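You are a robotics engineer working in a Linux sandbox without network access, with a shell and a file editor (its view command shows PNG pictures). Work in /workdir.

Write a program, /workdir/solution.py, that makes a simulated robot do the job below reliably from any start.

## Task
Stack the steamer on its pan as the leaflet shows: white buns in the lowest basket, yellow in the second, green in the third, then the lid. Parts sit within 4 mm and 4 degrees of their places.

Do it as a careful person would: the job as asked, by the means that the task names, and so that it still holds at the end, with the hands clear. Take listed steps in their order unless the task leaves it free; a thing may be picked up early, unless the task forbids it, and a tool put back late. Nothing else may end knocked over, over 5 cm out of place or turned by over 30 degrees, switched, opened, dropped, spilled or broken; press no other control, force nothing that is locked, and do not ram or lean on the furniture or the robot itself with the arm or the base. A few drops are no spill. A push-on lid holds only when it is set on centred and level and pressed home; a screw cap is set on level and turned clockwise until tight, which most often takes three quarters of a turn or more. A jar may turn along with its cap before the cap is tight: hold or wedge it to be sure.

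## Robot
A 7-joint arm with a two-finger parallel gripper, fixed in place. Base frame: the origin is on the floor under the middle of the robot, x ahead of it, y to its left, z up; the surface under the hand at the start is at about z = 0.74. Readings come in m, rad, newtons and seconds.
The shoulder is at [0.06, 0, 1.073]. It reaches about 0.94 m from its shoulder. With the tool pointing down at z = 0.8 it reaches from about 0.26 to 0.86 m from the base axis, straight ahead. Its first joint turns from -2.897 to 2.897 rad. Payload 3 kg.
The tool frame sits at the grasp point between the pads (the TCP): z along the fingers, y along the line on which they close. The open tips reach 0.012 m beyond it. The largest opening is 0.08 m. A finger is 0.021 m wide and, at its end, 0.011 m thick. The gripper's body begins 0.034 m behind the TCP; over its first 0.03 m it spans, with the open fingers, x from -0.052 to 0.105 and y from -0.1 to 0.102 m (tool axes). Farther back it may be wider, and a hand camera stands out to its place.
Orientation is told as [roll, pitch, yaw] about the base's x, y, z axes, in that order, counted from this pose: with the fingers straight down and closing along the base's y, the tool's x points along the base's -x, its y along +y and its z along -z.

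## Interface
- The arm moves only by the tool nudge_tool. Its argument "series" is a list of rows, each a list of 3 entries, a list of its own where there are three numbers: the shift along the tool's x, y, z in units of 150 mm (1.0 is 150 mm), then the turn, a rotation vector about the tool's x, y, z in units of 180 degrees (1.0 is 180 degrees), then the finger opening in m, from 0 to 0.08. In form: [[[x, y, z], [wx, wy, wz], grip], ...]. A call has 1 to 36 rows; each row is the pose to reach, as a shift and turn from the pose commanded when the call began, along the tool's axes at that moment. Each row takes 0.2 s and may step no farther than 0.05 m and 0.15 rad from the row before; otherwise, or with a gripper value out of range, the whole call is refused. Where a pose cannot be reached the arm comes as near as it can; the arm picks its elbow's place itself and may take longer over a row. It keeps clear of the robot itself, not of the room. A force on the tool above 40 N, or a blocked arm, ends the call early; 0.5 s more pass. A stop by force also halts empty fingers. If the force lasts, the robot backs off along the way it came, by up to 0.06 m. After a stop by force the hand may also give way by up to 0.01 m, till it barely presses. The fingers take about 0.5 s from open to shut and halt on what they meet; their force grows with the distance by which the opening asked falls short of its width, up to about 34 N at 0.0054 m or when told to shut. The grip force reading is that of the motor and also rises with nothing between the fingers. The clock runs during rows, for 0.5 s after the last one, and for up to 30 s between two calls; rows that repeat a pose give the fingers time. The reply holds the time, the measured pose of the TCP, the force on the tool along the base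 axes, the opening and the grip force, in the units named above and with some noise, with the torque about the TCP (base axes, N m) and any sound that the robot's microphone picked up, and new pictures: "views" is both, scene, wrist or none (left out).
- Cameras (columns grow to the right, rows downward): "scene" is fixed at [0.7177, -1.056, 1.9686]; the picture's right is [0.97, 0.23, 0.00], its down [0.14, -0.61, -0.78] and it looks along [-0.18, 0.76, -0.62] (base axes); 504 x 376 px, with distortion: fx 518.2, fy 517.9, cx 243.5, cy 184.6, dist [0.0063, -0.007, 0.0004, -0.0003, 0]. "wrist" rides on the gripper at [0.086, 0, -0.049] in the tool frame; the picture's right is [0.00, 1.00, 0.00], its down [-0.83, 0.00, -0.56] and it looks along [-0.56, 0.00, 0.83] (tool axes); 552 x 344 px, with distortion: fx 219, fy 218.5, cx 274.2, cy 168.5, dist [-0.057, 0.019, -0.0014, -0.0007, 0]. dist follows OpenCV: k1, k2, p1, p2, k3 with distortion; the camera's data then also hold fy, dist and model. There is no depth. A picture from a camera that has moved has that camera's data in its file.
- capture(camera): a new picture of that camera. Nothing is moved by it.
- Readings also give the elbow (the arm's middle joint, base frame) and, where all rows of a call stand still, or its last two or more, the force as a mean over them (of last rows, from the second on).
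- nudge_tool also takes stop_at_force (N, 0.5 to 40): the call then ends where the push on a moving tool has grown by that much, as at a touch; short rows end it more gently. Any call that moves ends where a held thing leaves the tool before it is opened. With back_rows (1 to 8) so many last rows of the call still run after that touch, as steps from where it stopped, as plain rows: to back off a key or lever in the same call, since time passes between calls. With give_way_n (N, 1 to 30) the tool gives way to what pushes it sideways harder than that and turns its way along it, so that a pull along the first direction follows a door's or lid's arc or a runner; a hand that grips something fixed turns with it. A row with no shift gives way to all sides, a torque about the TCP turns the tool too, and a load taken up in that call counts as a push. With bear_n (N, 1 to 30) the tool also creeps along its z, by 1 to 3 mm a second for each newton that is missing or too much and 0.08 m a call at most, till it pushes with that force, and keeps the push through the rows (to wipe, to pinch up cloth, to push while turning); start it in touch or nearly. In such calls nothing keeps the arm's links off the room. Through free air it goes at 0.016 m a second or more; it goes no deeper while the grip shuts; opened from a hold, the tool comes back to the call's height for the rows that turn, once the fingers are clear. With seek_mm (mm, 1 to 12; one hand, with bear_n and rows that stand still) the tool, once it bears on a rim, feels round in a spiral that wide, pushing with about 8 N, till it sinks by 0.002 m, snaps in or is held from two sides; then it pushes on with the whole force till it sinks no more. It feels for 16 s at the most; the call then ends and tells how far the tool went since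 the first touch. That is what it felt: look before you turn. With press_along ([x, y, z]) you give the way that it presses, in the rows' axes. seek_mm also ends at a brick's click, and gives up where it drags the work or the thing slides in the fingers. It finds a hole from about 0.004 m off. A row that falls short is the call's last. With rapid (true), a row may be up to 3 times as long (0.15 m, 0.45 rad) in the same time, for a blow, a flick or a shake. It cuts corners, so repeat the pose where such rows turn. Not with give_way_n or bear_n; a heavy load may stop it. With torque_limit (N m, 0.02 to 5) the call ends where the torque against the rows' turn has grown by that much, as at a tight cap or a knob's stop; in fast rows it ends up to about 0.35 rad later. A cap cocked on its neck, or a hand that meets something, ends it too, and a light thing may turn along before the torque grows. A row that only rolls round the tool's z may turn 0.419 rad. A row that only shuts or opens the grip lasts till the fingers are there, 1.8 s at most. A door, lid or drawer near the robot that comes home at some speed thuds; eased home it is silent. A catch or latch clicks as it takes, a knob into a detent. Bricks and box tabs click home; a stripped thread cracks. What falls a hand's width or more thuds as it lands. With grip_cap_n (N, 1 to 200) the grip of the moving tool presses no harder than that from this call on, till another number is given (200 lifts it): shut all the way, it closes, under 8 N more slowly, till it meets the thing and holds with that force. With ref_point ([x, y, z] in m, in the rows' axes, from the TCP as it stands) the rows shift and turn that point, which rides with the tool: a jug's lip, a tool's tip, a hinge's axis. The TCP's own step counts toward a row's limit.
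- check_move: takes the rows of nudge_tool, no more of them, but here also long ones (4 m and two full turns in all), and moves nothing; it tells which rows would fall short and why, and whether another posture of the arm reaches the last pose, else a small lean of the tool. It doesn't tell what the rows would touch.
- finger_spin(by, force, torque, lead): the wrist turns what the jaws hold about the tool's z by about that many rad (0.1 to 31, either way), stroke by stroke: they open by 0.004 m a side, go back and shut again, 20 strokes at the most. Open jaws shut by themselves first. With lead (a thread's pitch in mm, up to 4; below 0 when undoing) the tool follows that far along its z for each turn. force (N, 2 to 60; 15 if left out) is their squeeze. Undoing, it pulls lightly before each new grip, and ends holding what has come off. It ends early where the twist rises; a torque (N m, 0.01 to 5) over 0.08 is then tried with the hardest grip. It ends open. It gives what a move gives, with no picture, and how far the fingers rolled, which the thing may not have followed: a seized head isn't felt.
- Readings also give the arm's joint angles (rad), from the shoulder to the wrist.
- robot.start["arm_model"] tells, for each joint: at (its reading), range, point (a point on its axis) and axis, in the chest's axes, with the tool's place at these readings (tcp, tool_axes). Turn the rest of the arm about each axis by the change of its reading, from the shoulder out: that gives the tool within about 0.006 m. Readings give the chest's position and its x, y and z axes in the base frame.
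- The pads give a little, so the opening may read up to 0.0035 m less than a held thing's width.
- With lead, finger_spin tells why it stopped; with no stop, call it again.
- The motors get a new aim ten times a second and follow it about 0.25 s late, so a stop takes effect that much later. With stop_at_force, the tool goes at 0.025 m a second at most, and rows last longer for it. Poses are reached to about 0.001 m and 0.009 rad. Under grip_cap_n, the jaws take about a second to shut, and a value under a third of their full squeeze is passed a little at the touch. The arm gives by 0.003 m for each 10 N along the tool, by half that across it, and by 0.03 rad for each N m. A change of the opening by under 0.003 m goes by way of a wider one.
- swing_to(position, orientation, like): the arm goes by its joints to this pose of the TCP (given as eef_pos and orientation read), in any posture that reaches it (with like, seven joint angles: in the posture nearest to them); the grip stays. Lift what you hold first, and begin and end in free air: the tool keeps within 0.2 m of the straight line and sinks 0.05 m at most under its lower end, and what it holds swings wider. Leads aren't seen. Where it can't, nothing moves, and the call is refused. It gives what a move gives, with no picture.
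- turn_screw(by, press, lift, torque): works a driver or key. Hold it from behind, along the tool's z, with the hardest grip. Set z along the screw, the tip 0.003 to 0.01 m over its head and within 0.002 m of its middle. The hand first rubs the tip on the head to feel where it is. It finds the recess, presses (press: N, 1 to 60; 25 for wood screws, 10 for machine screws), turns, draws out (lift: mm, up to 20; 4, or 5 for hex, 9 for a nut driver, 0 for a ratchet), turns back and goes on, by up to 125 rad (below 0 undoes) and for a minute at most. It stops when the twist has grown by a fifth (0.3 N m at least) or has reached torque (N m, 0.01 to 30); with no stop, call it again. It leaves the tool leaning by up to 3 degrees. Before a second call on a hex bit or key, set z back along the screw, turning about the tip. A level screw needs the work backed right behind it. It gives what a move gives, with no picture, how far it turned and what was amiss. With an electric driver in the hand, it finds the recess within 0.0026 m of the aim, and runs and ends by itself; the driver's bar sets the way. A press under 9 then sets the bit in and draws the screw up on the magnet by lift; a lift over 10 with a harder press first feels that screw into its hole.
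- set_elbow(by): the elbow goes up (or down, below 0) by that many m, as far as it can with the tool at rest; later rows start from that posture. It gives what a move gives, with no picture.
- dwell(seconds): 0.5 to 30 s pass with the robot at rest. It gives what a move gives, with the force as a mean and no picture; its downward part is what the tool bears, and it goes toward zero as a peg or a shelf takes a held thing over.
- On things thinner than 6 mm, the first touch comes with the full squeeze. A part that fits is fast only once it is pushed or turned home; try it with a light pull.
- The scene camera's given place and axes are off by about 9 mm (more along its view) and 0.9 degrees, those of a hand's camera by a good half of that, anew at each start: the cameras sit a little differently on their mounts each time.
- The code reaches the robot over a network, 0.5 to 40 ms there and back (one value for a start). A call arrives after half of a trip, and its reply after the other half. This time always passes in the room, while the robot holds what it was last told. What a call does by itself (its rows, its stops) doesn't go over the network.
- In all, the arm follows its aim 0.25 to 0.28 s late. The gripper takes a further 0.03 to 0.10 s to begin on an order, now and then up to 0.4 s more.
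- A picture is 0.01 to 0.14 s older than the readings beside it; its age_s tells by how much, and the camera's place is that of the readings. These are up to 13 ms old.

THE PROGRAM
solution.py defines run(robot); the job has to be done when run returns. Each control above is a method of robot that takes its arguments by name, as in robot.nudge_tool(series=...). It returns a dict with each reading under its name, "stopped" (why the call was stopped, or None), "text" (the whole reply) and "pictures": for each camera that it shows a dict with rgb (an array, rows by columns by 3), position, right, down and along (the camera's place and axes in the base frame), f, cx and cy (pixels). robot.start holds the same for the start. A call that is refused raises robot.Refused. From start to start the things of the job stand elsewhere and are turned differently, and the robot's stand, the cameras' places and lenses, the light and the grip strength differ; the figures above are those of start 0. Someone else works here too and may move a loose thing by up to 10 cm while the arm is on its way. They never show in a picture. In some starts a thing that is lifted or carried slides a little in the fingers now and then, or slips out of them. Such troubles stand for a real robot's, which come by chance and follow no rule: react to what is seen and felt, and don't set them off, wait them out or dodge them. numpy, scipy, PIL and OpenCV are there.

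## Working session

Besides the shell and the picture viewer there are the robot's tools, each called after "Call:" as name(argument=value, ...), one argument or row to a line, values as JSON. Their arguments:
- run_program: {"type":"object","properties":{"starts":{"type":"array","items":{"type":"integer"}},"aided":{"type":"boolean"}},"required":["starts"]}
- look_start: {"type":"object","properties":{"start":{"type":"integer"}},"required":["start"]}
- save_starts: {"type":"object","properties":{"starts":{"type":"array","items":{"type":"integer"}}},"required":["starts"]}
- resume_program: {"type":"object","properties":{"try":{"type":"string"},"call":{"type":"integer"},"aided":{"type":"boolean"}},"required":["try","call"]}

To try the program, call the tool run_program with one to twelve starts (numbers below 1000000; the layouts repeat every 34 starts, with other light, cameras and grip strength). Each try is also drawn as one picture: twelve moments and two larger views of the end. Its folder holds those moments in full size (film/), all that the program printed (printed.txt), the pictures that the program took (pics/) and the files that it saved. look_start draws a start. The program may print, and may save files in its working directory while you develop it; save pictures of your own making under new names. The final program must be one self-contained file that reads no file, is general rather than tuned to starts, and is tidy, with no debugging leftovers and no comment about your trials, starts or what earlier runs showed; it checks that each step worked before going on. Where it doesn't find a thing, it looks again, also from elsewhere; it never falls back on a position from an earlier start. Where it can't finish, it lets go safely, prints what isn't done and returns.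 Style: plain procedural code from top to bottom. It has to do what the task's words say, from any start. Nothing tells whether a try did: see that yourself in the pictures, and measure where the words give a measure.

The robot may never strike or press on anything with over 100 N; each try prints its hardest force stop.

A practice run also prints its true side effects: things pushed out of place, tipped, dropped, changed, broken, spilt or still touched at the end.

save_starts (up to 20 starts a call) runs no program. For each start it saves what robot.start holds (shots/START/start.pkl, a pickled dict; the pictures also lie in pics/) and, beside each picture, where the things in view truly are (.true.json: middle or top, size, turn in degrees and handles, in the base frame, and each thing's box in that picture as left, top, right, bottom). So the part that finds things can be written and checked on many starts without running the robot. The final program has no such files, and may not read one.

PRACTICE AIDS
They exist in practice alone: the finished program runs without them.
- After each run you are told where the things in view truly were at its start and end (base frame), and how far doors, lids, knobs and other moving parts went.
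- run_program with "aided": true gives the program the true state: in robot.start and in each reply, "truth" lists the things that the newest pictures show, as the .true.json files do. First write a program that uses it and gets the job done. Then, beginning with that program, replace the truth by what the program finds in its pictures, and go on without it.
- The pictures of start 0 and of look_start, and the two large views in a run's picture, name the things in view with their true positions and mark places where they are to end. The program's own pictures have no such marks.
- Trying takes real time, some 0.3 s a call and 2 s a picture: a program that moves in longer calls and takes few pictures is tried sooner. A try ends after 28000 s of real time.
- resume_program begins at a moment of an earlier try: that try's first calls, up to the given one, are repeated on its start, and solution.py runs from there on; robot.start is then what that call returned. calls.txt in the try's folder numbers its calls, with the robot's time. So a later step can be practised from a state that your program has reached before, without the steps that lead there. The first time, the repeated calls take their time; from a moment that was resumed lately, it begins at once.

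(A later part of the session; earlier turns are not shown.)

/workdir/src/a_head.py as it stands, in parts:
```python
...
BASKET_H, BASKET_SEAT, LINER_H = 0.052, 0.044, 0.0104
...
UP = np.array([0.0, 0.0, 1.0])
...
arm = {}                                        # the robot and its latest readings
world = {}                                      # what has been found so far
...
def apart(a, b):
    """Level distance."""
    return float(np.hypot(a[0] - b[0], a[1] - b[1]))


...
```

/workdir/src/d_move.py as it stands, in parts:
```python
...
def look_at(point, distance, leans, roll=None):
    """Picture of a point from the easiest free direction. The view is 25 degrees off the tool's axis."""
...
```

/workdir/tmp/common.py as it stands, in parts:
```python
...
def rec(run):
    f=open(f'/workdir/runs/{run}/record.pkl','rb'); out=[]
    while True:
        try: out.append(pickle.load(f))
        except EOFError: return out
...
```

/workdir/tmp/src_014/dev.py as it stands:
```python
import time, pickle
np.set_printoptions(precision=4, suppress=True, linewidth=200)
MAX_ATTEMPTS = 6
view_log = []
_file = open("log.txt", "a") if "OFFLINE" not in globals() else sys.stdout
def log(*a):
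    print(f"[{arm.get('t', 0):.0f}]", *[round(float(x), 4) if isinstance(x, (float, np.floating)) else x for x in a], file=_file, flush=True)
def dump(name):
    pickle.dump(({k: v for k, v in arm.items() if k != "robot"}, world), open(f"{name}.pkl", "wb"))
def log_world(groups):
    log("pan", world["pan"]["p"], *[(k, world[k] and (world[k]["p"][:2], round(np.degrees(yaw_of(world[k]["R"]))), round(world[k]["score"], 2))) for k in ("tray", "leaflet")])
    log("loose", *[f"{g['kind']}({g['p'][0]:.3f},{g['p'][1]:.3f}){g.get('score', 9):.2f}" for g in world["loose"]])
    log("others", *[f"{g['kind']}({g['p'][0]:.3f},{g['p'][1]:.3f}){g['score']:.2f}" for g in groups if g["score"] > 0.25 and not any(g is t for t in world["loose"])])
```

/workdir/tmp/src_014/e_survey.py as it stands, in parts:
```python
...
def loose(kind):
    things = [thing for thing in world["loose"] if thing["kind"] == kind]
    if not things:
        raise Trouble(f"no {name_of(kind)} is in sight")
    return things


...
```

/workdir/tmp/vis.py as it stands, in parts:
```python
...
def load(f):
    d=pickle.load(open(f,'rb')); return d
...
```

```bash
cd /workdir && cat src/e_survey.py
```

```text
# ---------------------------------------------------------------- the survey

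def view_from(azimuth, radius):
    """A picture from high above, with the stack masked."""
    axes = tool_axes(azimuth, 0.33)
    place = arm["shoulder"] * [1, 1, 0] + radius * heading(azimuth) + (world["table"] + 0.43) * UP
    travel(pull_in_reach(place, axes), axes)
    view = photo()
    if world["stack"]:
        outline = np.r_[world["pan"]["p"] + circle(RIM_R, 0), world["stack"][-1]["p"] + circle(RIM_R + 0.003, BASKET_H)]
        cv2.fillConvexPoly(view["free"], cv2.convexHull(np.round(project(view, outline)).astype(np.int32)), 0)
    return view


def sweep(offset):
    """Pictures of the whole work place, which lies round the pan."""
    if world["pan"] is None:
        first = azimuth_of(arm["p"])
        for azimuth in np.clip(first + offset + np.radians([0, -40, 40, -80, 80, -120, 120]), -2.2, 2.2):
            pans = [place for kind, place, score in spot_things(view_from(azimuth, 0.49), world["table"])
                    if kind == "pan" and score > 0.58]
            if pans:
                world["pan"] = {"kind": "pan", "p": pans[0]}
                break
        else:
            raise Trouble("the pan is not in sight")
    middle = azimuth_of(world["pan"]["p"]) + offset
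    return [view_from(middle + np.radians(angle), radius) for angle, radius in
            ((-36, 0.49), (0, 0.49), (36, 0.49), (45, 0.66), (15, 0.66), (-15, 0.66), (-45, 0.66))]


def gather(views, within):
    """Sightings that agree from view to view, the surest first."""
    sightings = [(score, kind, place, unit(camera(view)[0] - place)[2] ** 8)
                 for view in views for kind, place, score in spot_things(view, world["table"])]
    groups = []
    for score, kind, place, weight in sorted(sightings, key=lambda sighting: -sighting[0] * sighting[3]):
        reach = within if kind in COLOURS else 2 * within
        group = next((g for g in groups if g["kind"] == kind and apart(g["p"], place) < reach), None)
        if group is None:
            groups.append({"kind": kind, "p": place, "R": np.eye(3), "weight": weight, "scores": [score]})
        else:
            group["weight"] += weight
            group["p"] = group["p"] + (place - group["p"]) * weight / group["weight"]
            group["scores"].append(score)
    for group in groups:
        doubts = sum(kind == group["kind"] and apart(place, group["p"]) < 0.02 for kind, place in world["missed"])
        group["score"] = sum(sorted(group["scores"])[-3:]) / 3 * 0.6 ** doubts
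    return sorted(groups, key=lambda group: -group["score"])


def support_at(place):
    """Height of what a bun at this place would rest on."""
    for thing in world["loose"] + world["stack"][-1:]:
        if thing["kind"] in ("basket", "lid") and apart(thing["p"], place) < 0.065:
            return thing["p"][2] + (LINER_H if thing["kind"] == "basket" else LID_H)
    tray = world["tray"]
    on_tray = tray and np.abs((place - tray["p"]) @ tray["R"]).max() < TRAY_HALF
    return world["table"] + (TRAY_FLOOR if on_tray else 0)


def still_needed(kind):
    if kind in COLOURS:
        return 3 - sum(bun["kind"] == kind for bun in world["laid"])
    return 3 - len(world["stack"]) if kind == "basket" else 1


def list_things(views, within=0.014):
    """Fill in the pan, tray, leaflet and the parts that are not yet stacked."""
    groups = gather(views, within)
    if not world["stack"]:
        pans = [group for group in groups if group["kind"] == "pan" and group["score"] > 0.3]
        world["pan"] = {"kind": "pan", "p": pans[0]["p"]} if pans else None
        if not pans:
            raise Trouble("the pan is not in sight")
    world["tray"] = find_tray(views) or world["tray"]
    world["leaflet"] = find_leaflet(views) or world["leaflet"]
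    world["loose"] = [thing for thing in world["loose"] if in_stack(thing)]
    for kind in ("basket", "lid") + COLOURS[::-1]:
        fitting = [group for group in groups if group["kind"] == kind and is_plausible(group)]
        world["loose"] += fitting[:max(still_needed(kind) - sum(thing["kind"] == kind for thing in world["loose"]), 0)]
    for thing in world["loose"]:
        if thing["kind"] in COLOURS:
            thing["p"][2] = support_at(thing["p"])
    log_world(groups)


def is_plausible(thing):
    """Whether a sighting lies within reach and isn't a patch of something else."""
    place, leaflet = thing["p"], world["leaflet"]
    if apart(place, arm["shoulder"]) > 0.98 or apart(place, world["pan"]["p"]) < RIM_R + 0.015 or thing["score"] < 0.15:
        return False
    if leaflet:
        behind, along, _ = (place - leaflet["p"]) @ leaflet["R"]
        if behind > -0.005 and abs(along) < LEAFLET_HALF + 0.3 * behind:
            return False
    if thing["kind"] in COLOURS and thing["score"] > 0.8:
        return True
    return all(apart(place, other["p"]) > (0.035 if other["kind"] in COLOURS else RIM_R) for other in world["loose"])


def guesses_round(place, axes=np.eye(3)):
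    """Poses to start a search from, the likeliest first."""
    return [(place + shift, axes) for shift in np.r_[np.zeros((1, 3)), circle(0.022, 0, 6)]]


def calibrate():
    """Measure how the camera sits on the hand, and the table's height, from views of one liner."""
    baskets = loose("basket")
    basket = min(baskets, key=lambda thing: abs(apart(thing["p"], arm["shoulder"]) - 0.52))
    place, axes, looks = basket["p"], basket["R"], []
    for roll, lean, distance in ((0, 0.4, 0.24), (-1.3, 0.65, 0.17), (0, -0.1, 0.17), (1.3, 0.1, 0.2), (2.6, 0.4, 0.16)):
        view = look_at(place + LINER_H * UP, distance, (lean, 0.3, 0.0), roll)
        pose = measure_basket(view, guesses_round(place, axes))
        if pose:
            looks.append((view, *pair_holes(view, find_holes(view, *pose), *pose, 0.001)))
            place, axes = np.r_[pose[0][:2], world["table"]], turn_z(yaw_of(pose[1]))

    def errors(x):
        misses = [project(view, x[6:9] + holes @ turn_z(x[9]).T, x[:6]) - seen for view, holes, seen in looks]
        return np.r_[np.concatenate(misses).ravel(), 30 * x[:6]]

    if len(looks) < 4:
        world["missed"].append(("basket", basket["p"]))
        raise Trouble("the basket is not where it was")
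    fit = least_squares(errors, np.r_[np.zeros(6), place, yaw_of(axes)], loss="soft_l1", f_scale=0.3, x_scale=0.01)
    log("calibration", len(looks), fit.x, fit.fun.std())
    if fit.fun.std() > 0.45:
        raise Trouble("the views of the basket disagree")
    world["mount"], world["table"] = fit.x[:6], float(fit.x[8])


def loose(kind):
    things = [thing for thing in world["loose"] if thing["kind"] == kind]
    if not things:
        raise Trouble(f"no {name_of(kind)} is in sight")
    return things


def survey(offset):
    if world["stack"]:
        inspect_buns()
    views = sweep(offset)
    if not world["mount"].any():
        list_things(views, within=0.022)
        calibrate()
    list_things(views)
```

```bash
cd /workdir && cat src/f_job.py
```

```text
# ---------------------------------------------------------------- close looks

def not_found(thing):
    world["missed"].append((thing["kind"], thing["p"]))
    return Trouble(f"the {name_of(thing['kind'])} is not where it was")


def find_pan():
    pan = world["pan"]
    for roll, distance in ((None, 0.2), (1.5, 0.24)):
        view = look_at(pan["p"] + PAN_H * UP, distance, (0.42, 0.2, 0.0), roll)
        place = measure_pan(view, pan["p"], 0.014)
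        axes = None if place is None else read_handles(view, place)
        if axes is not None:
            pan.update(p=place, R=axes)
            return
    raise not_found(pan)


def find_basket(basket):
    """Its liner gives the pose; a slanting look at its stitches tells which way it is turned."""
    for leans, roll in (((0.3, 0.1, -0.1), None), ((0.0, -0.2), 1.5)):
        pose = measure_basket(look_at(basket["p"] + LINER_H * UP, 0.19, leans, roll), guesses_round(basket["p"]))
        if pose:
            break
    else:
        raise not_found(basket)
    basket.update(p=pose[0], R=pose[1])
    for roll in (None, 0.8, -0.8, 0.0):
        axes = read_stitches(look_at(basket["p"] + 0.04 * UP, 0.25, (-0.48, -0.35, -0.2), roll), *pose)
        log("stitches", roll, axes is not None and np.degrees(yaw_of(axes)))
        if axes is not None:
            basket["R"] = axes
            return


def find_lid(lid):
    for leans, roll in (((0.42, 0.2, 0.0), None), ((0.2, 0.0, -0.2), 1.5)):
        view = look_at(lid["p"] + LID_H * UP, 0.2, leans, roll)
        pose = measure_lid(view, lid["p"], np.eye(3), np.eye(6)[:2], 0.016)
        if pose:
            lid.update(p=pose[0], R=pose[1])
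            return
    raise not_found(lid)


def find_top_basket():
    """Measure the top basket, follow the stack if it has been shifted, and return the picture."""
    top = world["stack"][-1]
    for distance, roll in ((0.15, None), (0.2, 1.5), (0.26, 0.0)):
        view = look_at(top["p"] + LINER_H * UP, distance, (0.42, 0.2, 0.0), roll)
        pose = measure_basket(view, [(top["p"], top["R"])], least=8)
        if pose is None:
            spotted = [(place, top["R"]) for kind, place, _ in spot_things(view, top["p"][2]) if kind == "basket"]
            pose = measure_basket(view, spotted, least=8)
        if pose and abs(pose[0][2] - top["p"][2]) < 0.015:
            break
    else:
        raise Trouble("the top basket is not in sight")
    if apart(pose[0], top["p"]) > 0.0015:
        twist = turn_z(yaw_of(pose[1] @ top["R"].T))
        for thing in [world["pan"]] + world["stack"][:-1] + world["laid"]:
            thing["p"] = np.r_[pose[0][:2], top["p"][2]] + twist @ (thing["p"] - top["p"])
            thing["R"] = twist @ thing["R"]
    top.update(p=np.r_[pose[0][:2], top["p"][2]], R=turn_z(yaw_of(pose[1])))
    return view


def stack_middle():
    """Halfway between the pan's axis and the top basket's, at that basket's height."""
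    top = (world["stack"] or [world["pan"]])[-1]["p"]
    return np.r_[(top[:2] + world["pan"]["p"][:2]) / 2, top[2]]


def bun_places():
    return stack_middle() + circle(BUN_RING, LINER_H, 3) @ world["pan"]["R"].T


def in_stack(thing):
    return apart(thing["p"], world["pan"]["p"]) < RIM_R


def inspect_buns():
    """Note which buns lie right in the top basket; strays in it count as loose."""
    view = find_top_basket()
    top, colour = world["stack"][-1], COLOURS[len(world["stack"]) - 1]
    pixels = pair_holes(view, find_holes(view, top["p"], top["R"]), top["p"], top["R"], 0.0015)[1]
    world["laid"] = [bun for bun in world["laid"] if bun["kind"] != colour]
    world["loose"] = [thing for thing in world["loose"] if not in_stack(thing)]
    goals, found = bun_places(), []
    for start in np.r_[goals, 2 * goals.mean(axis=0) - goals, [goals.mean(axis=0)]]:
        place = measure_bun([view], colour, start, np.eye(6)[:2], 0.018, on_paper=True)
        if place is None or apart(place, top["p"]) > 0.047 or any(apart(place, other) < 0.044 for other in found):
            continue
        middle = project(view, place + BUN_WAIST * UP)
        size = np.linalg.norm(project(view, place + circle(BUN_R, BUN_WAIST)) - middle, axis=1).min()
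        if np.sum(np.linalg.norm(pixels - middle, axis=1) < 0.85 * size) < 2:
            found.append(place)
            right = min(apart(place, goal) for goal in goals) < 0.0022
            log("inspect", colour, min(apart(place, goal) for goal in goals), view_log[-1:])
            world["laid" if right else "loose"].append({"kind": colour, "p": place, "R": np.eye(3)})


def measure_again(thing, view, reach):
    """Update a thing's pose from a picture taken on the way to it."""
    kind = thing["kind"]
    if kind == "basket":
        pose = measure_basket(view, [(thing["p"], thing["R"])], least=10)
    elif kind == "lid":
        pose = measure_lid(view, thing["p"], thing["R"], np.eye(6)[:2], reach)
    else:
        on_paper = thing["p"][2] > world["table"] + 0.008
        place = measure_bun([view], kind, thing["p"], np.eye(6)[:2], reach, on_paper)
        pose = None if place is None else (place, thing["R"])
    if pose is None:
        raise not_found(thing)
    log("seen", kind, pose[0], "moved", pose[0] - thing["p"], view_log[-1:])
    thing.update(p=pose[0], R=pose[1])


def measure_held(view):
    """Update where the held thing sits in the fingers."""
    held = arm["held"]
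    place, axes = arm["p"] + arm["R"] @ held["p"], arm["R"] @ held["R"]
    x, y, z = arm["R"].T
    none = np.zeros(3)
    if held["kind"] == "basket":
        swung = [turn(angle * way) for angle, way in ((0, y), (0.15, y), (-0.15, y), (0.15, x), (-0.15, x))]
        pose = measure_basket(view, [(arm["p"] + swing @ (place - arm["p"]), swing @ axes) for swing in swung], least=10)
    elif held["kind"] == "lid":
        pose = measure_lid(view, place, axes, [[*x, *none], [*z, *none], [*y, *none], [*none, *y]], 0.008)
    else:
        found = measure_bun([view], held["kind"], place, [[*x, *none], [*z, *none], [*y, *none]], 0.008, True, axes)
        pose = None if found is None else (found, axes)
    if pose is None:
        log("held not seen")
        return False
    log("held", held["kind"], (pose[0] - place) @ arm["R"], np.degrees(Rotation.from_matrix(axes.T @ pose[1]).as_rotvec()), view_log[-1:])
    held.update(p=(pose[0] - arm["p"]) @ arm["R"], R=arm["R"].T @ pose[1])
    return True


# ---------------------------------------------------------------- choosing how to hold things

def grips_for(kind):
    """Ways to hold a thing, each from 36 sides: the tool's places and axes in its frame, and costs."""
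    if kind == "basket":
        grips = [([0, side * WALL_R, 0.039], lean, 4 * lean) for side in (-1, 1) for lean in (0, 0.2)]
    elif kind == "lid":
        grips = [([0, 0, 0.039], lean, 4 * abs(lean)) for lean in (0, 0.12, 0.24, 0.36, -0.15)]
    else:
        grips = [([shift, 0, above + 0.012 * np.cos(lean) + 0.0105 * abs(np.sin(lean))], lean, 4 * abs(lean) + extra)
                 for shift in (-0.002, 0.002) for above, extra in ((0.004, 0), (0.007, 0.8), (0.0098, 2.5))
                 for lean in (0, 0.1, 0.2, 0.3, 0.4, 0.5, 0.6, 0.7, 0.8, -0.1, -0.2, -0.3, -0.4)]
    turns = all_turns(36)
    return (np.concatenate([turns @ offset for offset, _, _ in grips]),
            np.concatenate([turns @ tool_axes(0, lean) for _, lean, _ in grips]),
            np.repeat([cost for _, _, cost in grips], 36))


def openings_for(kind):
    """The opening to come in with, a narrower one for tight places, one to let go, and the width when held."""
    return {"basket": (0.036, 0.026, 0.026, 0.0135), "lid": (0.05, 0.04, 0.04, 0.0285)}.get(kind, (0.066, 0.055, 0.0525, 0.047))


def cost_of(places, axes, openings, rings):
    """How awkward it is to come down on each pose; infinite where the arm would touch something."""
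    joints, span = posture(places, axes)
    fits = reachable(joints, span) & reachable(*posture(places + 0.04 * UP, axes))
    gap = np.zeros(len(places))
    if fits.any():
        gap[fits] = np.clip(clearance(places[fits], axes[fits], joints[fits], openings, rings), 0, 0.015)
    strain = 0.1 * np.abs(joints[:, 6] + 0.8) + 0.15 * roll_needed(joints) + 10 * np.maximum(0.27 - span, 0)
    return np.where(gap > 0.0003, 0.007 / (gap + 0.001) + strain, np.inf)


def choose_grip(thing, goal=None, levels=0):
    """The best (cost, place, axes, opening) to take a thing with, so that it can also reach its goal.

    A goal is a place, axes, and the number of turns at which the thing looks the same.
    """
    offsets, axes, base = grips_for(thing["kind"])
    rings = obstacles(thing, levels)
    wide, narrow, release, width = openings_for(thing["kind"])
    if goal:
        place, pose, count = goal
        putting = cost_of(place + offsets @ pose.T, pose @ axes, [release], rings).reshape(-1, count, 36 // count)
        base = base + np.tile(np.minimum(putting.min(axis=1), 8), count).ravel()
    places, poses = thing["p"] + offsets @ thing["R"].T, thing["R"] @ axes
    cost = np.array([base + cost_of(places, poses, [wide, width], rings),
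                     base + cost_of(places, poses, [narrow], rings) + 0.4])
    which, best = np.unravel_index(cost.argmin(), cost.shape)
    return cost.min(), offsets[best], axes[best], (wide, narrow)[which]


def held_at(places, turns):
    """The tool poses that bring the held thing to these places and axes."""
    axes = turns @ arm["held"]["R"].T
    return places - axes @ arm["held"]["p"], axes


def choose_turn(place, turns, rings):
    """The best (cost, axes) of the held thing for setting it down at a place."""
    places, axes = held_at(place, turns)
    cost = cost_of(places, axes, openings_for(arm["held"]["kind"])[2:3], rings)
    return cost.min(), turns[cost.argmin()]


def all_turns(count, axes=np.eye(3)):
    return Rotation.from_rotvec(np.arange(count)[:, None] * 2 * np.pi / count * UP).as_matrix() @ axes


def without(things, thing):
    return [other for other in things if other is not thing]


# ---------------------------------------------------------------- taking and putting

def rise(height):
    place = pull_in_reach(arm["p"] + height * UP, arm["R"], margin=0.001)
    if glide(place, arm["R"], step=0.012):
        raise Trouble("the hand was stopped")


def take(thing, goal=None):
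    """Grip a loose thing and lift it."""
    kind = thing["kind"]
    cost, offset, axes, opening = choose_grip(thing, goal)
    if not np.isfinite(cost):
        raise Trouble(f"there is no room to take the {name_of(kind)}")
    log("grip", kind, cost, offset, np.degrees(yaw_of(axes)), np.degrees(tilt_of(-axes)), opening)
    pose = thing["R"] @ axes
    travel(pull_in_reach(thing["p"] + thing["R"] @ offset + 0.07 * UP, pose, margin=0.001), pose)
    measure_again(thing, photo(), 0.012)
    place, pose = thing["p"] + thing["R"] @ offset, thing["R"] @ axes
    set_grip(opening)
    settle(place + 0.04 * UP, pose)
    if creep(place, pose, step=0.005, force=4):
        raise Trouble(f"the fingers met something on the way to the {name_of(kind)}")
    settle(place, pose)
    set_grip(0, cap=15 if kind in COLOURS else 200)
    width = openings_for(kind)[3]
    log("closed", arm["width"], arm["p"] - place)
    if abs(arm["width"] - width) > 0.005:
        set_grip(opening)
        raise Trouble(f"the fingers missed the {name_of(kind)}")
    arm["held"] = {"kind": kind, "p": (thing["p"] - arm["p"]) @ arm["R"], "R": arm["R"].T @ thing["R"], "width": arm["width"]}
    world["loose"] = without(world["loose"], thing)
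    if thing["p"][2] < world["table"] + 0.006:
        world["spots"].append((kind, thing["p"]))
    rise(0.07)
    measure_held(photo())


def put(place, axes, into_stack=False):
    """Lower the held thing to a pose until it rests, let go and rise. Returns the thing."""
    kind = arm["held"]["kind"]
    for _ in range(3):
        tool, pose = held_at(place, axes)
        travel(pull_in_reach(tool + 0.065 * UP, pose, margin=0.001), pose)
        view = photo()
        if into_stack and kind in COLOURS:
            top = world["stack"][-1]
            seen = measure_basket(view, [(top["p"], top["R"])], least=7)
            log("top", seen and seen[0] - top["p"])
            if seen is None or apart(seen[0], top["p"]) > 0.002:
                known, hover = top["p"], (arm["p"], arm["R"])
                find_top_basket()
                if apart(known, top["p"]) > 0.002:
                    raise Trouble("the stack is not where it was")
                travel(*hover)
                view = photo()
        if kind != "lid":
            measure_held(view)
        tool, pose = held_at(place, axes)
        for height, step in ((0.013, 0.005), (0.003, 0.002)):
            if creep(tool + height * UP, pose, step, force=3):
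                break
            settle(tool + height * UP, pose)
        else:
            glide(tool - 0.004 * UP, pose, step=0.001, force=2)
        log("touch", arm["p"] - tool)
        if arm["p"][2] < tool[2] + 0.004:
            set_grip(openings_for(kind)[2])
            arm["held"] = None
            thing = {"kind": kind, "p": place, "R": axes}
            rise(0.065)
            set_grip(OPEN)
            return thing
        rise(0.05)
    raise Trouble(f"the {name_of(kind)} does not go down")


def put_aside():
    """Set the held thing down on a spot that a part has left, where it is easy to take again."""
    kind = arm["held"]["kind"]
    spots = [place for left, place in world["spots"] if kind in COLOURS or left not in COLOURS]
    if kind in COLOURS:
        spots += [place + shift for left, place in world["spots"] if left == "basket" for shift in circle(0.05, 0, 6)]
    rings, radius = obstacles(), BUN_R if kind in COLOURS else RIM_R
    best = (np.inf, None, None)
    for place in spots:
        if gap_to(place + 0.006 * UP, rings) < radius + 0.005:
            continue
        cost, axes = choose_turn(place, all_turns(36), rings)
        cost += apart(place, arm["p"])
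        if cost < best[0] and kind in COLOURS:
            cost += 2 * choose_grip({"kind": kind, "p": place, "R": np.eye(3)}, levels=COLOURS.index(kind) + 1)[0]
        if cost < best[0]:
            best = (cost, place, axes)
    if best[1] is None:
        raise Trouble(f"there is no free spot for the {name_of(kind)}")
    log("aside", best[0], best[1])
    thing = put(*best[1:])
    world["loose"].append(dict(thing, R=np.eye(3)) if kind in COLOURS else thing)


# ---------------------------------------------------------------- the job

def next_seat():
    """Where the underside of the next basket, or of the lid, belongs."""
    return np.r_[stack_middle()[:2], world["table"] + PAN_SEAT + BASKET_SEAT * len(world["stack"])]


def add_basket():
    if not world["stack"]:
        find_pan()
    basket = min(loose("basket"), key=lambda thing: apart(thing["p"], world["pan"]["p"]))
    find_basket(basket)
    seat, turns = next_seat(), all_turns(2, world["pan"]["R"] @ turn_z(np.pi / 2))
    for _ in range(4):
        take(basket, (seat, turns[0], 2))
        basket = put(seat, choose_turn(seat, turns, obstacles())[1], into_stack=True)
        world["stack"].append(basket)
        view = look_at(seat + LINER_H * UP, 0.15, (0.42, 0.2, 0.0))
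        pose = measure_basket(view, guesses_round(seat, basket["R"]))
        if pose is None:
            world["stack"].pop()
            raise Trouble("the basket is not on the stack")
        twist = Rotation.from_matrix(pose[1] @ basket["R"].T).magnitude()
        log("placed basket", pose[0] - seat, np.degrees(twist))
        if np.linalg.norm(pose[0] - seat) < 0.003 and twist < np.radians(2.2):
            basket.update(p=np.r_[pose[0][:2], seat[2]], R=turn_z(yaw_of(pose[1])))
            return
        world["stack"].pop()
        basket.update(p=pose[0], R=pose[1])
        world["loose"].append(basket)
    raise Trouble("the basket does not sit right")


def add_bun(colour):
    top = world["stack"][-1]["p"]
    bun = min(loose(colour), key=lambda thing: apart(thing["p"], top))
    others = [thing for thing in world["laid"] + without(world["loose"], bun) if thing["kind"] == colour and in_stack(thing)]
    free = [goal for goal in bun_places() if all(apart(goal, other["p"]) > 0.03 for other in others)]
    goal = min(free, key=lambda place: apart(place, bun["p"])) if in_stack(bun) else free[0]
    take(bun, (goal, np.eye(3), 36))
    cost, axes = choose_turn(goal, all_turns(72), obstacles())
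    log("put cost", cost)
    if cost > 5:
        put_aside()
        return
    world["laid"].append(put(goal, axes, into_stack=True))
    inspect_buns()


def clear_shadow():
    """Move buns away that would be out of the hand's reach behind the taller stack."""
    for bun in [thing for thing in world["loose"] if thing["kind"] in COLOURS]:
        if choose_grip(bun, levels=COLOURS.index(bun["kind"]) + 1)[0] > 3 + choose_grip(bun)[0]:
            take(bun)
            put_aside()


def add_lid():
    lid = loose("lid")[0]
    find_lid(lid)
    seat, turns = next_seat(), all_turns(4, world["pan"]["R"])
    take(lid, (seat, turns[0], 4))
    lid = put(seat, choose_turn(seat, turns, obstacles())[1], into_stack=True)
    world["laid"].append(lid)
    for leans in ((0.42, 0.2), (-0.2, 0.0)):
        view = look_at(seat + LID_H * UP, 0.18, leans)
        log("lid placed", measure_lid(view, seat, lid["R"], np.eye(6)[:2], 0.008), seat)


def build():
    for level, colour in enumerate(COLOURS):
        if len(world["stack"]) == level:
            if level:
                clear_shadow()
            add_basket()
        if len(world["stack"]) == level + 1:
            for _ in range(12):
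                if still_needed(colour) == 0:
                    break
                add_bun(colour)
            else:
                raise Trouble(f"the {colour} buns do not lie right")
    add_lid()


def free_hand():
    """After a trouble: get clear, and set down whatever is still held."""
    if arm["held"]:
        put_aside()
    else:
        rise(0.07 if arm["p"][2] < world["table"] + 0.3 else 0.0)
        set_grip(OPEN)


def run(robot):
    robot = Recorder(robot)  # dev
    arm.update(robot=robot, grip=OPEN, held=None)
    take_reading(robot.start)
    arm["shoulder"] = np.array(robot.start["chest position"]) + robot.start["arm_model"]["point"][0]
    world.update(mount=np.zeros(6), table=0.74, pan=None, tray=None, leaflet=None,
                 loose=[], stack=[], laid=[], spots=[], missed=[])
    for attempt in range(MAX_ATTEMPTS):
        try:
            if attempt:
                free_hand()
            survey(offset=np.radians((0, 8, -8)[attempt % 3]))
            build()
            view_from(azimuth_of(world["pan"]["p"]), 0.49)
            print("The steamer is stacked.")
            return
        except Trouble as trouble:
            print(f"Trying again: {trouble}.")
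            log("TROUBLE", trouble); dump(f"trouble{attempt}")
    print("Not done")
```

```bash
cd /workdir && cat tmp/common.py tmp/ed.py tmp/t5.py tmp/t7.py tmp/aid.py tmp/lg.sh tmp/m.py; nproc; python3 -c "import pyflakes" 
```

```text
OFFLINE=1
import sys,glob,pickle,time,json; sys.path.insert(0,'/workdir/tmp')
from truth import truth
exec(''.join(open('/workdir/src/'+f).read() for f in ('a_head.py','dev.py','b_see.py','c_measure.py','d_move.py','e_survey.py','f_job.py')))
arm['shoulder']=np.array([0.06,0,1.073])
world.update(mount=np.zeros(6), table=0.74, pan=None, tray=None, leaflet=None, loose=[], stack=[], laid=[], spots=[], missed=[])
def pic(run,n):
    d=json.load(open(f'/workdir/runs/{run}/pics/{n:03d}_wrist.json')); d['rgb']=cv2.imread(f'/workdir/runs/{run}/pics/{n:03d}_wrist.png')[...,::-1].copy(); return d
def V(run,n,op=0.08):
    p=pic(run,n); A=np.array([p[k] for k in ("right","down","along")]).T@np.array([[0, 1, 0], [-CAMERA_ALONG[2], 0, CAMERA_ALONG[0]], CAMERA_ALONG]); v=make_view(p,np.array(p["position"])-A@CAMERA_AT,op); v['rgb']=p['rgb']; return v
def nums(run): return sorted(int(f.split('/')[-1][:-10]) for f in glob.glob(f'/workdir/runs/{run}/pics/*_wrist.png'))
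def calib(run):
    import re
    l=[l for l in open(f'/workdir/runs/{run}/printed.txt') if 'calibration' in l][-1]
    x=np.array(l.split('[')[2].split(']')[0].split(),float); world.update(mount=x[:6],table=x[8]); return x
def rec(run):
    f=open(f'/workdir/runs/{run}/record.pkl','rb'); out=[]
    while True:
        try: out.append(pickle.load(f))
        except EOFError: return out
def things(r):
    t=r['reply'].get('truth') or []
    return t['things'] if isinstance(t,dict) else t
def restore(r):
    arm.update(r['arm']); world.update(r['world'])
def RV(run,r):
    restore(r); p=pic(run,r['n']); v=make_view(p,r['arm']['p'],r['arm']['width']); v['rgb']=p['rgb']; return v
def sub(f,a,b):
    f='/workdir/src/'+f; s=open(f).read(); assert s.count(a)==1,(f,a,s.count(a)); open(f,'w').write(s.replace(a,b))
def redef(f,name,new):
    """replace a top-level function"""
    import re
    f='/workdir/src/'+f; s=open(f).read(); a=s.index(f'def {name}(')
    m=re.search(r'\n\n\n(?=\S)|\n\n(?=# ---)|\Z',s[a:]); b=a+m.start()
    tail=s[b:] if s[b:] else '\n'
    if not new.strip(): tail=tail.lstrip('\n')
    open(f,'w').write(s[:a]+new.strip('\n')+tail)
exec(open('tmp/common.py').read())
def setup(s):
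    T=truth(s); world.update(loose=[],stack=[],laid=[],spots=[],tray=None,leaflet=None)
    for t in T:
        p=np.array([*t['centre'][:2],t['foot_top_z'][0]]); n=t['name']; R=turn_z(np.radians(t['yaw']))
        if 'pan' in n:
            R=R@turn_z(np.pi/2); world['pan']={'kind':'pan','p':p,'R':R if R[:,0]@p>0 else R@turn_z(np.pi)}
        elif 'tray' in n: world['tray']={'p':p,'R':R}
        elif 'leaflet' in n:
            R=R@turn_z(np.pi/2); R=R if R[:,0]@p>0 else R@turn_z(np.pi); world['leaflet']={'p':p-0.096*R[:,0],'R':R}
        elif 'basket' in n: world['loose'].append({'kind':'basket','p':p,'R':R})
        elif 'lid' in n: world['loose'].append({'kind':'lid','p':p,'R':R})
        elif n.endswith(' bun'): world['loose'].append({'kind':n.split()[0],'p':p,'R':np.eye(3)})
if __name__=='__main__':
  setup(0); arm.update(held=None,width=.08,grip=.08)
  ns=nums('011_start0'); 
  for n in ns[8:14]:
    v=V('011_start0',n); R=v['tool']; p=v['given'][0]-R@CAMERA_AT; print(n,p,to_polar(p,R),posture(p[None],R[None])['roll'],posture(p[None],R[None])['span'])
  setup(31); R=tool_axes(np.radians(140)); arm.update(p=np.array([.677,-.019,.829]),R=R)
  arm['held']={'kind':'white','p':np.array([.0062,.0002,.0135]),'R':R.T,'width':.049}
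  print(choose_turn(np.array([.396,.199,.7404]),all_turns(36),obstacles(world['loose'][0]))[0])
__name__='x'; exec(open('tmp/t5.py').read())
log=lambda *a:None
rng=np.random.default_rng(0)
for s in map(int,sys.argv[1:]):
    setup(s); pan=world['pan']; az=azimuth_of(pan['p']); t0=time.time()
    if not world['leaflet']: world['leaflet']={'p':pan['p']+0.345*pan['R'][:,0],'R':pan['R']}
    arm.update(p=pan['p']+.3*UP,R=tool_axes(az),held=None,width=.08); arm["joints"]=posture(arm["p"][None],arm["R"][None])[0][0]; out=[]
    def hold(t,off,ax):
        arm['held']={'kind':t['kind'],'p':-off@ax,'R':ax.T,'width':.02}; world['loose']=without(world['loose'],t)
    for level,c in enumerate(COLOURS+('lid',)):
        if level:
          for b in [t for t in world['loose'] if t['kind'] in COLOURS]:
            a,n=choose_grip(b,levels=COLOURS.index(b['kind'])+1)[0],choose_grip(b)[0]
            if a>n+1.5: out.append(f'SH{b["kind"][0]}{a:.1f}/{n:.1f}')
        if not [t for t in world["loose"] if t["kind"]==("basket" if level<3 else "lid")]: break
        seat=next_seat(); k='basket' if level<3 else 'lid'
        b=min(loose(k),key=lambda t:apart(t['p'],pan['p'])); turns=all_turns(2,pan['R']@turn_z(np.pi/2)) if level<3 else all_turns(4,pan['R'])
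        cost,off,ax,op=choose_grip(b,(seat,turns[0],len(turns))); hold(b,off,ax); pc,R=choose_turn(seat,turns,obstacles()); arm['held']=None
        out.append(f'| {k[0].upper()}{cost:.1f}/{pc:.1f}'+(f'L{np.degrees(tilt_of(-ax)):.0f}' if tilt_of(-ax)>.01 else ''))
        if level==3: break
        world['stack'].append({'kind':'basket','p':seat,'R':R})
        for goal in bun_places():
            if not [t for t in world['loose'] if t['kind']==c]: continue
            b=min(loose(c),key=lambda t:apart(t['p'],pan['p']))
            cost,off,ax,op=choose_grip(b,(goal,np.eye(3),36)); hold(b,off,ax); pc,R=choose_turn(goal,all_turns(72),obstacles()); arm['held']=None
            out.append(f'{cost:.1f}/{pc:.1f}'+(f'L{np.degrees(tilt_of(-ax)):.0f}' if tilt_of(-ax)>.01 else '')+('n' if op<.06 else '')+('h' if off[2]-.012*np.cos(tilt_of(-ax))-.0105*np.sin(tilt_of(-ax))>.007 else ''))
            world['laid'].append({'kind':c,'p':goal,'R':R})
    print(s,*out,f'{time.time()-t0:.0f}s',flush=True)


_measure_bun = measure_bun
def measure_bun(views, colour, place, freedoms, reach, on_paper=False, axes=np.eye(3)):
    things = arm["truth"]["things"] if isinstance(arm["truth"], dict) else arm["truth"]
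    true = [np.array(t["centre"]) - BUN_H / 2 * UP for t in things if t["name"] == colour + " bun"]
    true = [p for p in true if np.linalg.norm(p - place) < max(1.4 * reach, 0.02)]
    view_log.append(1)
    if not true:
        return None
    p = min(true, key=lambda p: np.linalg.norm(p - place))
    if len(freedoms) == 2:
        p[2] = place[2]
    return p
#!/bin/bash
# lg.sh RUN [from] [to]
awk -v a=${2:-0} -v b=${3:-99999} '{t=substr($1,2,length($1)-2)+0; if (t>=a && t<=b) print}' runs/$1/log.txt | grep -v -E "others|\] pan \[|loose|stitches|handles" | sed -e 's/the force on the tool changed b[y]*//' -e 's/\[ *-\?0\. *-\?0\. *-\?0\.\]//' -e "s/{'stop_at_force': \(.\)}/F\1/" -e 's/  */ /g' | cut -c1-150 | grep -v "stopped.*F2"
import sys,cv2,numpy as np
d=sys.argv[1]; ims=[]
for n in sys.argv[2:]:
    im=cv2.imread(f'runs/{d}/pics/{int(n):03d}_wrist.png'); cv2.putText(im,n,(5,20),0,0.7,(0,0,255),2); ims.append(im)
c=2 if len(ims)<=4 else 3
while len(ims)%c: ims.append(ims[0]*0)
cv2.imwrite('tmp/a.png',np.vstack([np.hstack(ims[i:i+c]) for i in range(0,len(ims),c)]))
2Traceback (most recent call last):
  File "<string>", line 1, in <module>
    import pyflakes
ModuleNotFoundError: No module named 'pyflakes'
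```

```bash
cd /workdir && for r in 016_start2 016_start12; do echo == $r; cat runs/$r/printed.txt | cut -c1-250 | head -12; cat runs/$r/log.txt | cut -c1-220 | head -14; tail -5 runs/$r/calls.txt | cut -c1-250; done; python3 - <<'E'
import pickle,numpy as np
np.set_printoptions(precision=3,suppress=True,linewidth=200)
d=pickle.load(open('shots/2/start.pkl','rb'))
print(d.keys()); print(d['arm_model'])
E
```

```text
== 016_start2
Trying again: a move was refused: it found no way there; nothing moved.
Trying again: a move was refused: it found no way there; nothing moved.
Trying again: a move was refused: it found no way there; nothing moved.
Trying again: a move was refused: it found no way there; nothing moved.
Trying again: a move was refused: it found no way there; nothing moved.
Trying again: a move was refused: it found no way there; nothing moved.
Not done
[18] #16 pan [0.2959 0.3936 0.74  ] ('tray', (array([0.5134, 0.4986]), 0, 0.97)) ('leaflet', (array([0.3509, 0.7336]), 93, 0.93))
[18] #16 loose basket(0.081,0.583)0.98 basket(0.082,0.373)0.65 basket(-0.211,0.430)0.64 lid(0.300,0.599)0.99 green(0.502,0.431)1.00 green(0.622,0.318)1.00 green(0.450,0.664)1.00 yellow(0.599,0.415)1.00 yellow(0.489,0.571
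[18] #16 others pan(0.296,0.394)0.70 white(0.333,1.018)0.33 yellow(-0.527,0.615)0.28 white(0.454,0.156)0.27
[41] #23 TROUBLE a move was refused: it found no way there; nothing moved
[60] #39 pan [0.2862 0.3897 0.74  ] ('tray', (array([0.5137, 0.4972]), 0, 0.98)) ('leaflet', (array([0.3462, 0.7297]), 92, 0.93))
[60] #39 loose basket(0.082,0.581)0.96 basket(-0.213,0.430)0.80 basket(0.081,0.374)0.65 lid(0.301,0.598)1.00 green(0.504,0.430)1.00 green(0.622,0.317)1.00 green(0.450,0.664)1.00 yellow(0.489,0.572)1.00 yellow(0.600,0.414
[60] #39 others pan(0.286,0.390)0.71 yellow(-0.581,0.607)0.28
[82] #46 TROUBLE a move was refused: it found no way there; nothing moved
[102] #63 pan [0.2962 0.3872 0.74  ] ('tray', (array([0.5137, 0.4972]), 0, 0.98)) ('leaflet', (array([0.3512, 0.7322]), 93, 0.93))
[102] #63 loose basket(0.082,0.583)0.97 basket(0.082,0.372)0.62 basket(-0.210,0.431)0.59 lid(0.301,0.598)0.98 green(0.502,0.430)1.00 green(0.622,0.317)1.00 green(0.450,0.663)1.00 yellow(0.600,0.414)1.00 yellow(0.489,0.57
[102] #63 others pan(0.296,0.387)0.69 white(0.293,1.031)0.33
[124] #70 TROUBLE a move was refused: it found no way there; nothing moved
[146] #87 pan [0.2957 0.3923 0.74  ] ('tray', (array([0.5132, 0.4973]), 0, 0.98)) ('leaflet', (array([0.3507, 0.7323]), 93, 0.93))
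[146] #87 loose basket(0.082,0.583)0.98 basket(0.080,0.373)0.65 basket(-0.211,0.430)0.64 lid(0.301,0.599)0.99 green(0.502,0.431)1.00 green(0.622,0.318)1.00 green(0.449,0.664)1.00 yellow(0.599,0.414)1.00 yellow(0.489,0.57
138 244.0 s capture
139 246.8 s swing_to
140 246.8 s capture
141 249.5 s swing_to
142 249.5 s capture
== 016_start12
Trying again: a move was refused: it found no way there; nothing moved.
Trying again: a move was refused: it found no way there; nothing moved.
Trying again: a move was refused: it found no way there; nothing moved.
Trying again: a move was refused: it found no way there; nothing moved.
Trying again: a move was refused: it found no way there; nothing moved.
Trying again: a move was refused: it found no way there; nothing moved.
Not done
[16] #16 pan [0.2362 0.3937 0.74  ] ('tray', (array([0.4637, 0.5037]), 0, 0.96)) ('leaflet', (array([0.2762, 0.7337]), 90, 0.86))
[16] #16 loose basket(0.020,0.584)0.81 basket(-0.210,0.458)0.70 basket(0.041,0.390)0.48 lid(0.224,0.612)0.99 green(0.493,0.303)1.00 green(0.529,0.582)1.00 green(0.477,0.674)1.00 yellow(0.377,0.421)1.00 yellow(0.631,0.330
[16] #16 others pan(0.236,0.394)0.74 pan(-0.193,0.469)0.39 pan(0.061,0.585)0.36 white(0.273,1.012)0.33 white(0.042,0.390)0.29
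[42] #25 TROUBLE a move was refused: it found no way there; nothing moved
[62] #41 pan [0.2287 0.3945 0.74  ] ('tray', (array([0.4637, 0.5045]), 0, 0.96)) ('leaflet', (array([0.2737, 0.7295]), 91, 0.89))
[62] #41 loose basket(0.019,0.583)0.82 basket(-0.208,0.458)0.71 basket(0.041,0.390)0.48 lid(0.224,0.612)0.99 green(0.492,0.303)1.00 green(0.530,0.581)1.00 green(0.476,0.674)1.00 yellow(0.377,0.421)1.00 yellow(0.632,0.331
[62] #41 others pan(0.229,0.395)0.72 pan(-0.170,0.466)0.44 pan(0.066,0.575)0.37 pan(0.004,0.596)0.26
[87] #50 TROUBLE a move was refused: it found no way there; nothing moved
[106] #67 pan [0.2254 0.3978 0.74  ] ('tray', (array([0.4629, 0.5053]), 0, 0.96)) ('leaflet', (array([0.2804, 0.7328]), 91, 0.86))
[106] #67 loose basket(0.019,0.585)0.80 basket(-0.210,0.457)0.51 basket(0.041,0.391)0.51 lid(0.223,0.613)0.98 green(0.492,0.303)1.00 green(0.530,0.583)1.00 green(0.475,0.674)1.00 yellow(0.377,0.422)1.00 yellow(0.631,0.33
[106] #67 others pan(0.225,0.398)0.72 white(0.225,1.026)0.33 pan(-0.172,0.470)0.27 white(0.042,0.391)0.25
[128] #76 TROUBLE a move was refused: it found no way there; nothing moved
[147] #92 pan [0.2313 0.3943 0.74  ] ('tray', (array([0.4638, 0.5043]), 0, 0.96)) ('leaflet', (array([0.2763, 0.7293]), 91, 0.88))
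[147] #92 loose basket(0.021,0.584)0.81 basket(-0.210,0.458)0.71 basket(0.041,0.390)0.49 lid(0.224,0.612)0.99 green(0.492,0.303)1.00 green(0.530,0.583)1.00 green(0.476,0.675)1.00 yellow(0.377,0.421)1.00 yellow(0.632,0.33
148 250.6 s capture
149 253.3 s swing_to
150 253.3 s capture
151 256.2 s swing_to
152 256.2 s capture
dict_keys(['stopped', 'text', 't', 'eef_pos', 'orientation', 'contact_force', 'wrist_torque', 'grip_width', 'grip_force', 'joint angles', 'elbow', 'chest position', 'chest axes', 'pictures', 'arm_model'])
{'at': [0.36216, -0.41678, 0.04259, 2.55673, 0.02042, 1.0013, 0.39008], 'range': [[-2.86234, 2.86234], [-1.72788, 1.72788], [-2.86234, 2.86234], [0.10472, 3.03687], [-2.86234, 2.86234], [-0.57596, 3.12414], [-3.64774, 2.07694]], 'point': [[0.06, 0.0, 0.0], [0.06, 0.0, 0.0], [-0.0596, -0.0453, 0.289], [0.0096, -0.0153, 0.3223], [0.3492, 0.1261, 0.1847], [0.3492, 0.1261, 0.1847], [0.4306, 0.1596, 0.0778]], 'axis': [[0.0, 0.0, 1.0], [-0.3543, 0.9351, 0.0], [-0.3785, -0.1434, 0.9144], [-0.3904, 0.9205, -0.0172], [0.7789, 0.3203, -0.5392], [-0.3802, 0.9249, 0.0001], [0.0, 0.0001, -1.0]], 'slides': [False, False, False, False, False, False, False], 'tcp': [0.4306, 0.1596, -0.0222], 'tool_axes': [[-1.0, 0.0001, 0.0], [0.0001, 1.0, 0.0001], [0.0, 0.0001, -1.0]]}
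```

```bash
cd /workdir && cat > tmp/t12.py <<'E'
exec(open('tmp/common.py').read())
for run in ('016_start2','016_start12'):
    R=rec(run)
    for r in R[14:26]:
        if r['name']=='swing_to': print(r['n'],r['by'][:4],np.array(r['args']['position']),np.array(r['args']['like']),np.array(r['reply']['joint angles']), r['reply']['t'])
    a,w=pickle.load(open(f'runs/{run}/trouble0.pkl','rb')); arm.update(a); world.update(w)
    b=min(loose("basket"), key=lambda thing: abs(apart(thing["p"], arm["shoulder"]) - 0.52))
    def swing(p,R,j): print('  swing',p,j)
    photo=lambda:None
    print('now',arm['joints'], b['p'])
    for roll, lean, distance in ((0, 0.4, 0.24), (-1.3, 0.65, 0.17), (0, -0.1, 0.17), (1.3, 0.1, 0.2), (2.6, 0.4, 0.16)):
        print(roll); look_at(b['p'] + LINER_H * UP, distance, (lean, 0.3, 0.0), roll)
E
python3 tmp/t12.py; ls runs/016_start2 runs/016_start2/film
```

```text
15 ['command', 'swing', 'travel', 'view_from'] [0.6803 0.1471 1.17  ] [ 0.2329  0.5796  0.      0.9397 -0.      1.9523  0.    ] [ 0.258  0.585 -0.04   0.932  0.019  1.957 -0.01 ] 18.1
17 ['command', 'swing', 'travel', 'look_at'] [0.2999 0.5803 1.038 ] [ 1.1914  0.5236 -0.02    1.3676  0.0157  1.6165  0.0072] [ 1.162  0.525  0.019  1.361 -0.003  1.623  0.023] 32.2
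18 ['command', 'swing', 'travel', 'look_at'] [-0.2381  0.4777  0.9117] [2.1248 0.4622 0.     1.8033 0.0124 1.276  0.0244] [ 2.073  0.463  0.058  1.805 -0.012  1.274  0.045] 35.2
20 ['command', 'swing', 'travel', 'look_at'] [-0.1684  0.4365  0.8469] [2.034  0.2462 0.     2.4313 0.6785 0.4692 1.2486] [2.012 0.246 0.021 2.433 0.681 0.466 1.246] 37.9
22 ['command', 'swing', 'travel', 'look_at'] [-0.2172  0.4375  0.8577] [ 2.1355  0.2559  0.      2.4075 -0.0111  0.3783  0.0512] [ 2.082  0.257  0.049  2.405 -0.038  0.386  0.068] 40.6
26 ['command', 'swing', 'travel', 'view_from'] [0.4797 0.2529 1.17  ] [ 0.5423 -0.0044  0.      1.7742 -0.      1.7019  0.    ] [ 0.565 -0.002 -0.021  1.772  0.     1.705  0.005] 48.0
now [ 2.082  0.257  0.049  2.405 -0.038  0.386  0.068] [-0.2105  0.43    0.74  ]
0
  swing [-0.2381  0.4777  0.9117] [2.1248 0.4622 0.     1.8033 0.0124 1.276  0.0244]
-1.3
  swing [-0.1633  0.43    0.8469] [2.0528 0.2235 0.     2.4796 0.7537 0.3946 1.3575]
0
  swing [-0.2134  0.4351  0.8577] [ 2.1318  0.2473  0.      2.4216 -0.0103  0.3728  0.0468]
1.3
  swing [-0.2257  0.4212  0.8828] [ 2.1821  0.2002  0.      2.3594 -0.1776  0.5982 -1.3354]
2.6
  swing [-0.217   0.4375  0.8576] [ 2.1351  0.2559  0.      2.4073 -0.0083  0.3795  0.0473]
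  swing [-0.23    0.3777  0.858 ] [ 2.226   0.1747  0.      2.515  -1.005   0.403  -1.208 ]
  swing [-0.2299  0.3766  0.8317] [ 2.2134  0.252   0.      2.4843 -1.12    0.375  -1.0962]
15 ['command', 'swing', 'travel', 'view_from'] [0.655  0.2291 1.17  ] [0.3674 0.5796 0.     0.9397 0.     1.9523 0.    ] [ 0.389  0.578 -0.04   0.942  0.019  1.95  -0.01 ] 15.9
17 ['command', 'swing', 'travel', 'look_at'] [0.2718 0.5998 1.0388] [ 1.2452  0.5537 -0.02    1.3177  0.0109  1.6344 -0.0021] [ 1.223  0.559  0.007  1.312 -0.002  1.639  0.005] 30.1
18 ['command', 'swing', 'travel', 'look_at'] [-0.2373  0.5057  0.9117] [2.1015 0.5294 0.     1.6935 0.0029 1.3188 0.0058] [ 2.046  0.529  0.063  1.695 -0.024  1.316  0.021] 33.0
20 ['command', 'swing', 'travel', 'look_at'] [-0.1601  0.4662  0.8469] [1.9849 0.2946 0.     2.3514 0.6322 0.5079 1.2517] [1.986 0.293 0.    2.354 0.637 0.503 1.244] 36.5
22 ['command', 'swing', 'travel', 'look_at'] [-0.2064  0.4659  0.8577] [ 2.0903  0.295   0.      2.3429  0.001   0.4037 -0.005 ] [ 2.026  0.297  0.059  2.342 -0.045  0.4    0.028] 39.2
24 ['command', 'swing', 'travel', 'look_at'] [-0.2197  0.4463  0.8828] [ 2.1462  0.2397  0.      2.3003 -0.174   0.614  -1.376 ] [ 2.035  0.243  0.108  2.297 -0.216  0.621 -1.347] 42.0
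now [ 2.035  0.243  0.108  2.297 -0.216  0.621 -1.347] [-0.2097  0.458   0.74  ]
0
  swing [-0.2373  0.5057  0.9117] [2.1015 0.5294 0.     1.6935 0.0029 1.3188 0.0058]
-1.3
  swing [-0.1633  0.4662  0.8469] [1.9908 0.297  0.     2.3481 0.6322 0.5071 1.2575]
0
  swing [-0.2127  0.463   0.8577] [ 2.1031  0.2964  0.      2.3407 -0.0022  0.4046  0.0107]
1.3
  swing [-0.225   0.4492  0.8828] [ 2.152   0.2519  0.      2.2812 -0.1721  0.6213 -1.3725]
2.6
  swing [-0.2292  0.4046  0.8317] [ 2.1771  0.2918  0.      2.4251 -1.0921  0.3712 -1.1619]
runs/016_start2:
calls.txt
film
film.png
log.txt
pics
printed.txt
record.pkl
solution.py
trouble0.pkl
trouble1.pkl
trouble2.pkl
trouble3.pkl
trouble4.pkl
trouble5.pkl

runs/016_start2/film:
00_0s.png
01_14s.png
02_44s.png
03_57s.png
04_79s.png
05_90s.png
06_124s.png
07_138s.png
08_158s.png
09_178s.png
10_223s.png
11_250s.png
```

```bash
cd /workdir && python3 -c "
import cv2,numpy as np
a=[cv2.imread(f'runs/016_start2/film/{n}') for n in ('02_44s.png','04_79s.png','11_250s.png')]
print([x.shape for x in a])
cv2.imwrite('tmp/a.png',np.hstack([cv2.resize(x,None,fx=1.3,fy=1.3) for x in a[:2]]))"; ls shots/2/pics
```

```text
[(400, 640, 3), (400, 640, 3), (400, 640, 3)]
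000_scene.json
000_scene.png
000_scene.true.json
000_wrist.json
000_wrist.png
000_wrist.true.json
```

View /workdir/runs/016_start2/film.png

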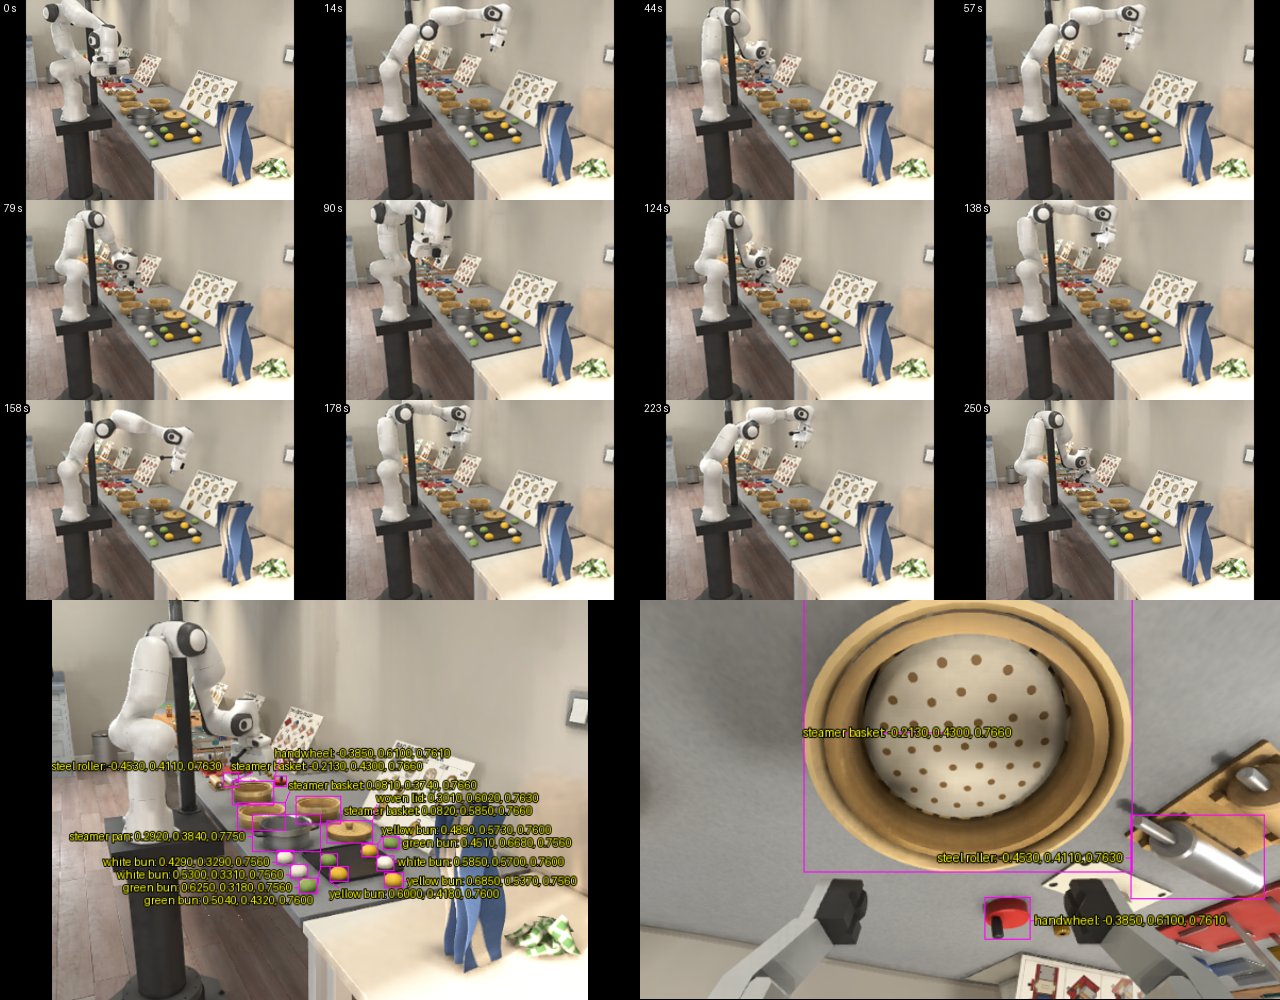

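```bash
cd /workdir && python3 -c "
import cv2,numpy as np,json
ims=[]
for s in (2,0,12,5,7,20):
    ims.append(cv2.imread(f'shots/{s}/pics/000_scene.png')); d=json.load(open(f'shots/{s}/pics/000_scene.json')); print(s,d['position'],ims[-1].shape)
ims=[cv2.resize(i,(504,376)) for i in ims]
cv2.imwrite('tmp/a.png',np.vstack([np.hstack(ims[:3]),np.hstack(ims[3:])]))"
```

```text
2 [1.8302, -0.1817, 1.3752] (376, 504, 3)
0 [0.7177, -1.056, 1.9686] (376, 504, 3)
12 [1.833, -0.524, 1.4315] (376, 504, 3)
5 [-0.2441, -2.1639, 2.0388] (376, 504, 3)
7 [0.3803, -1.2311, 2.162] (376, 504, 3)
20 [1.1576, -1.1919, 1.5414] (376, 504, 3)
```

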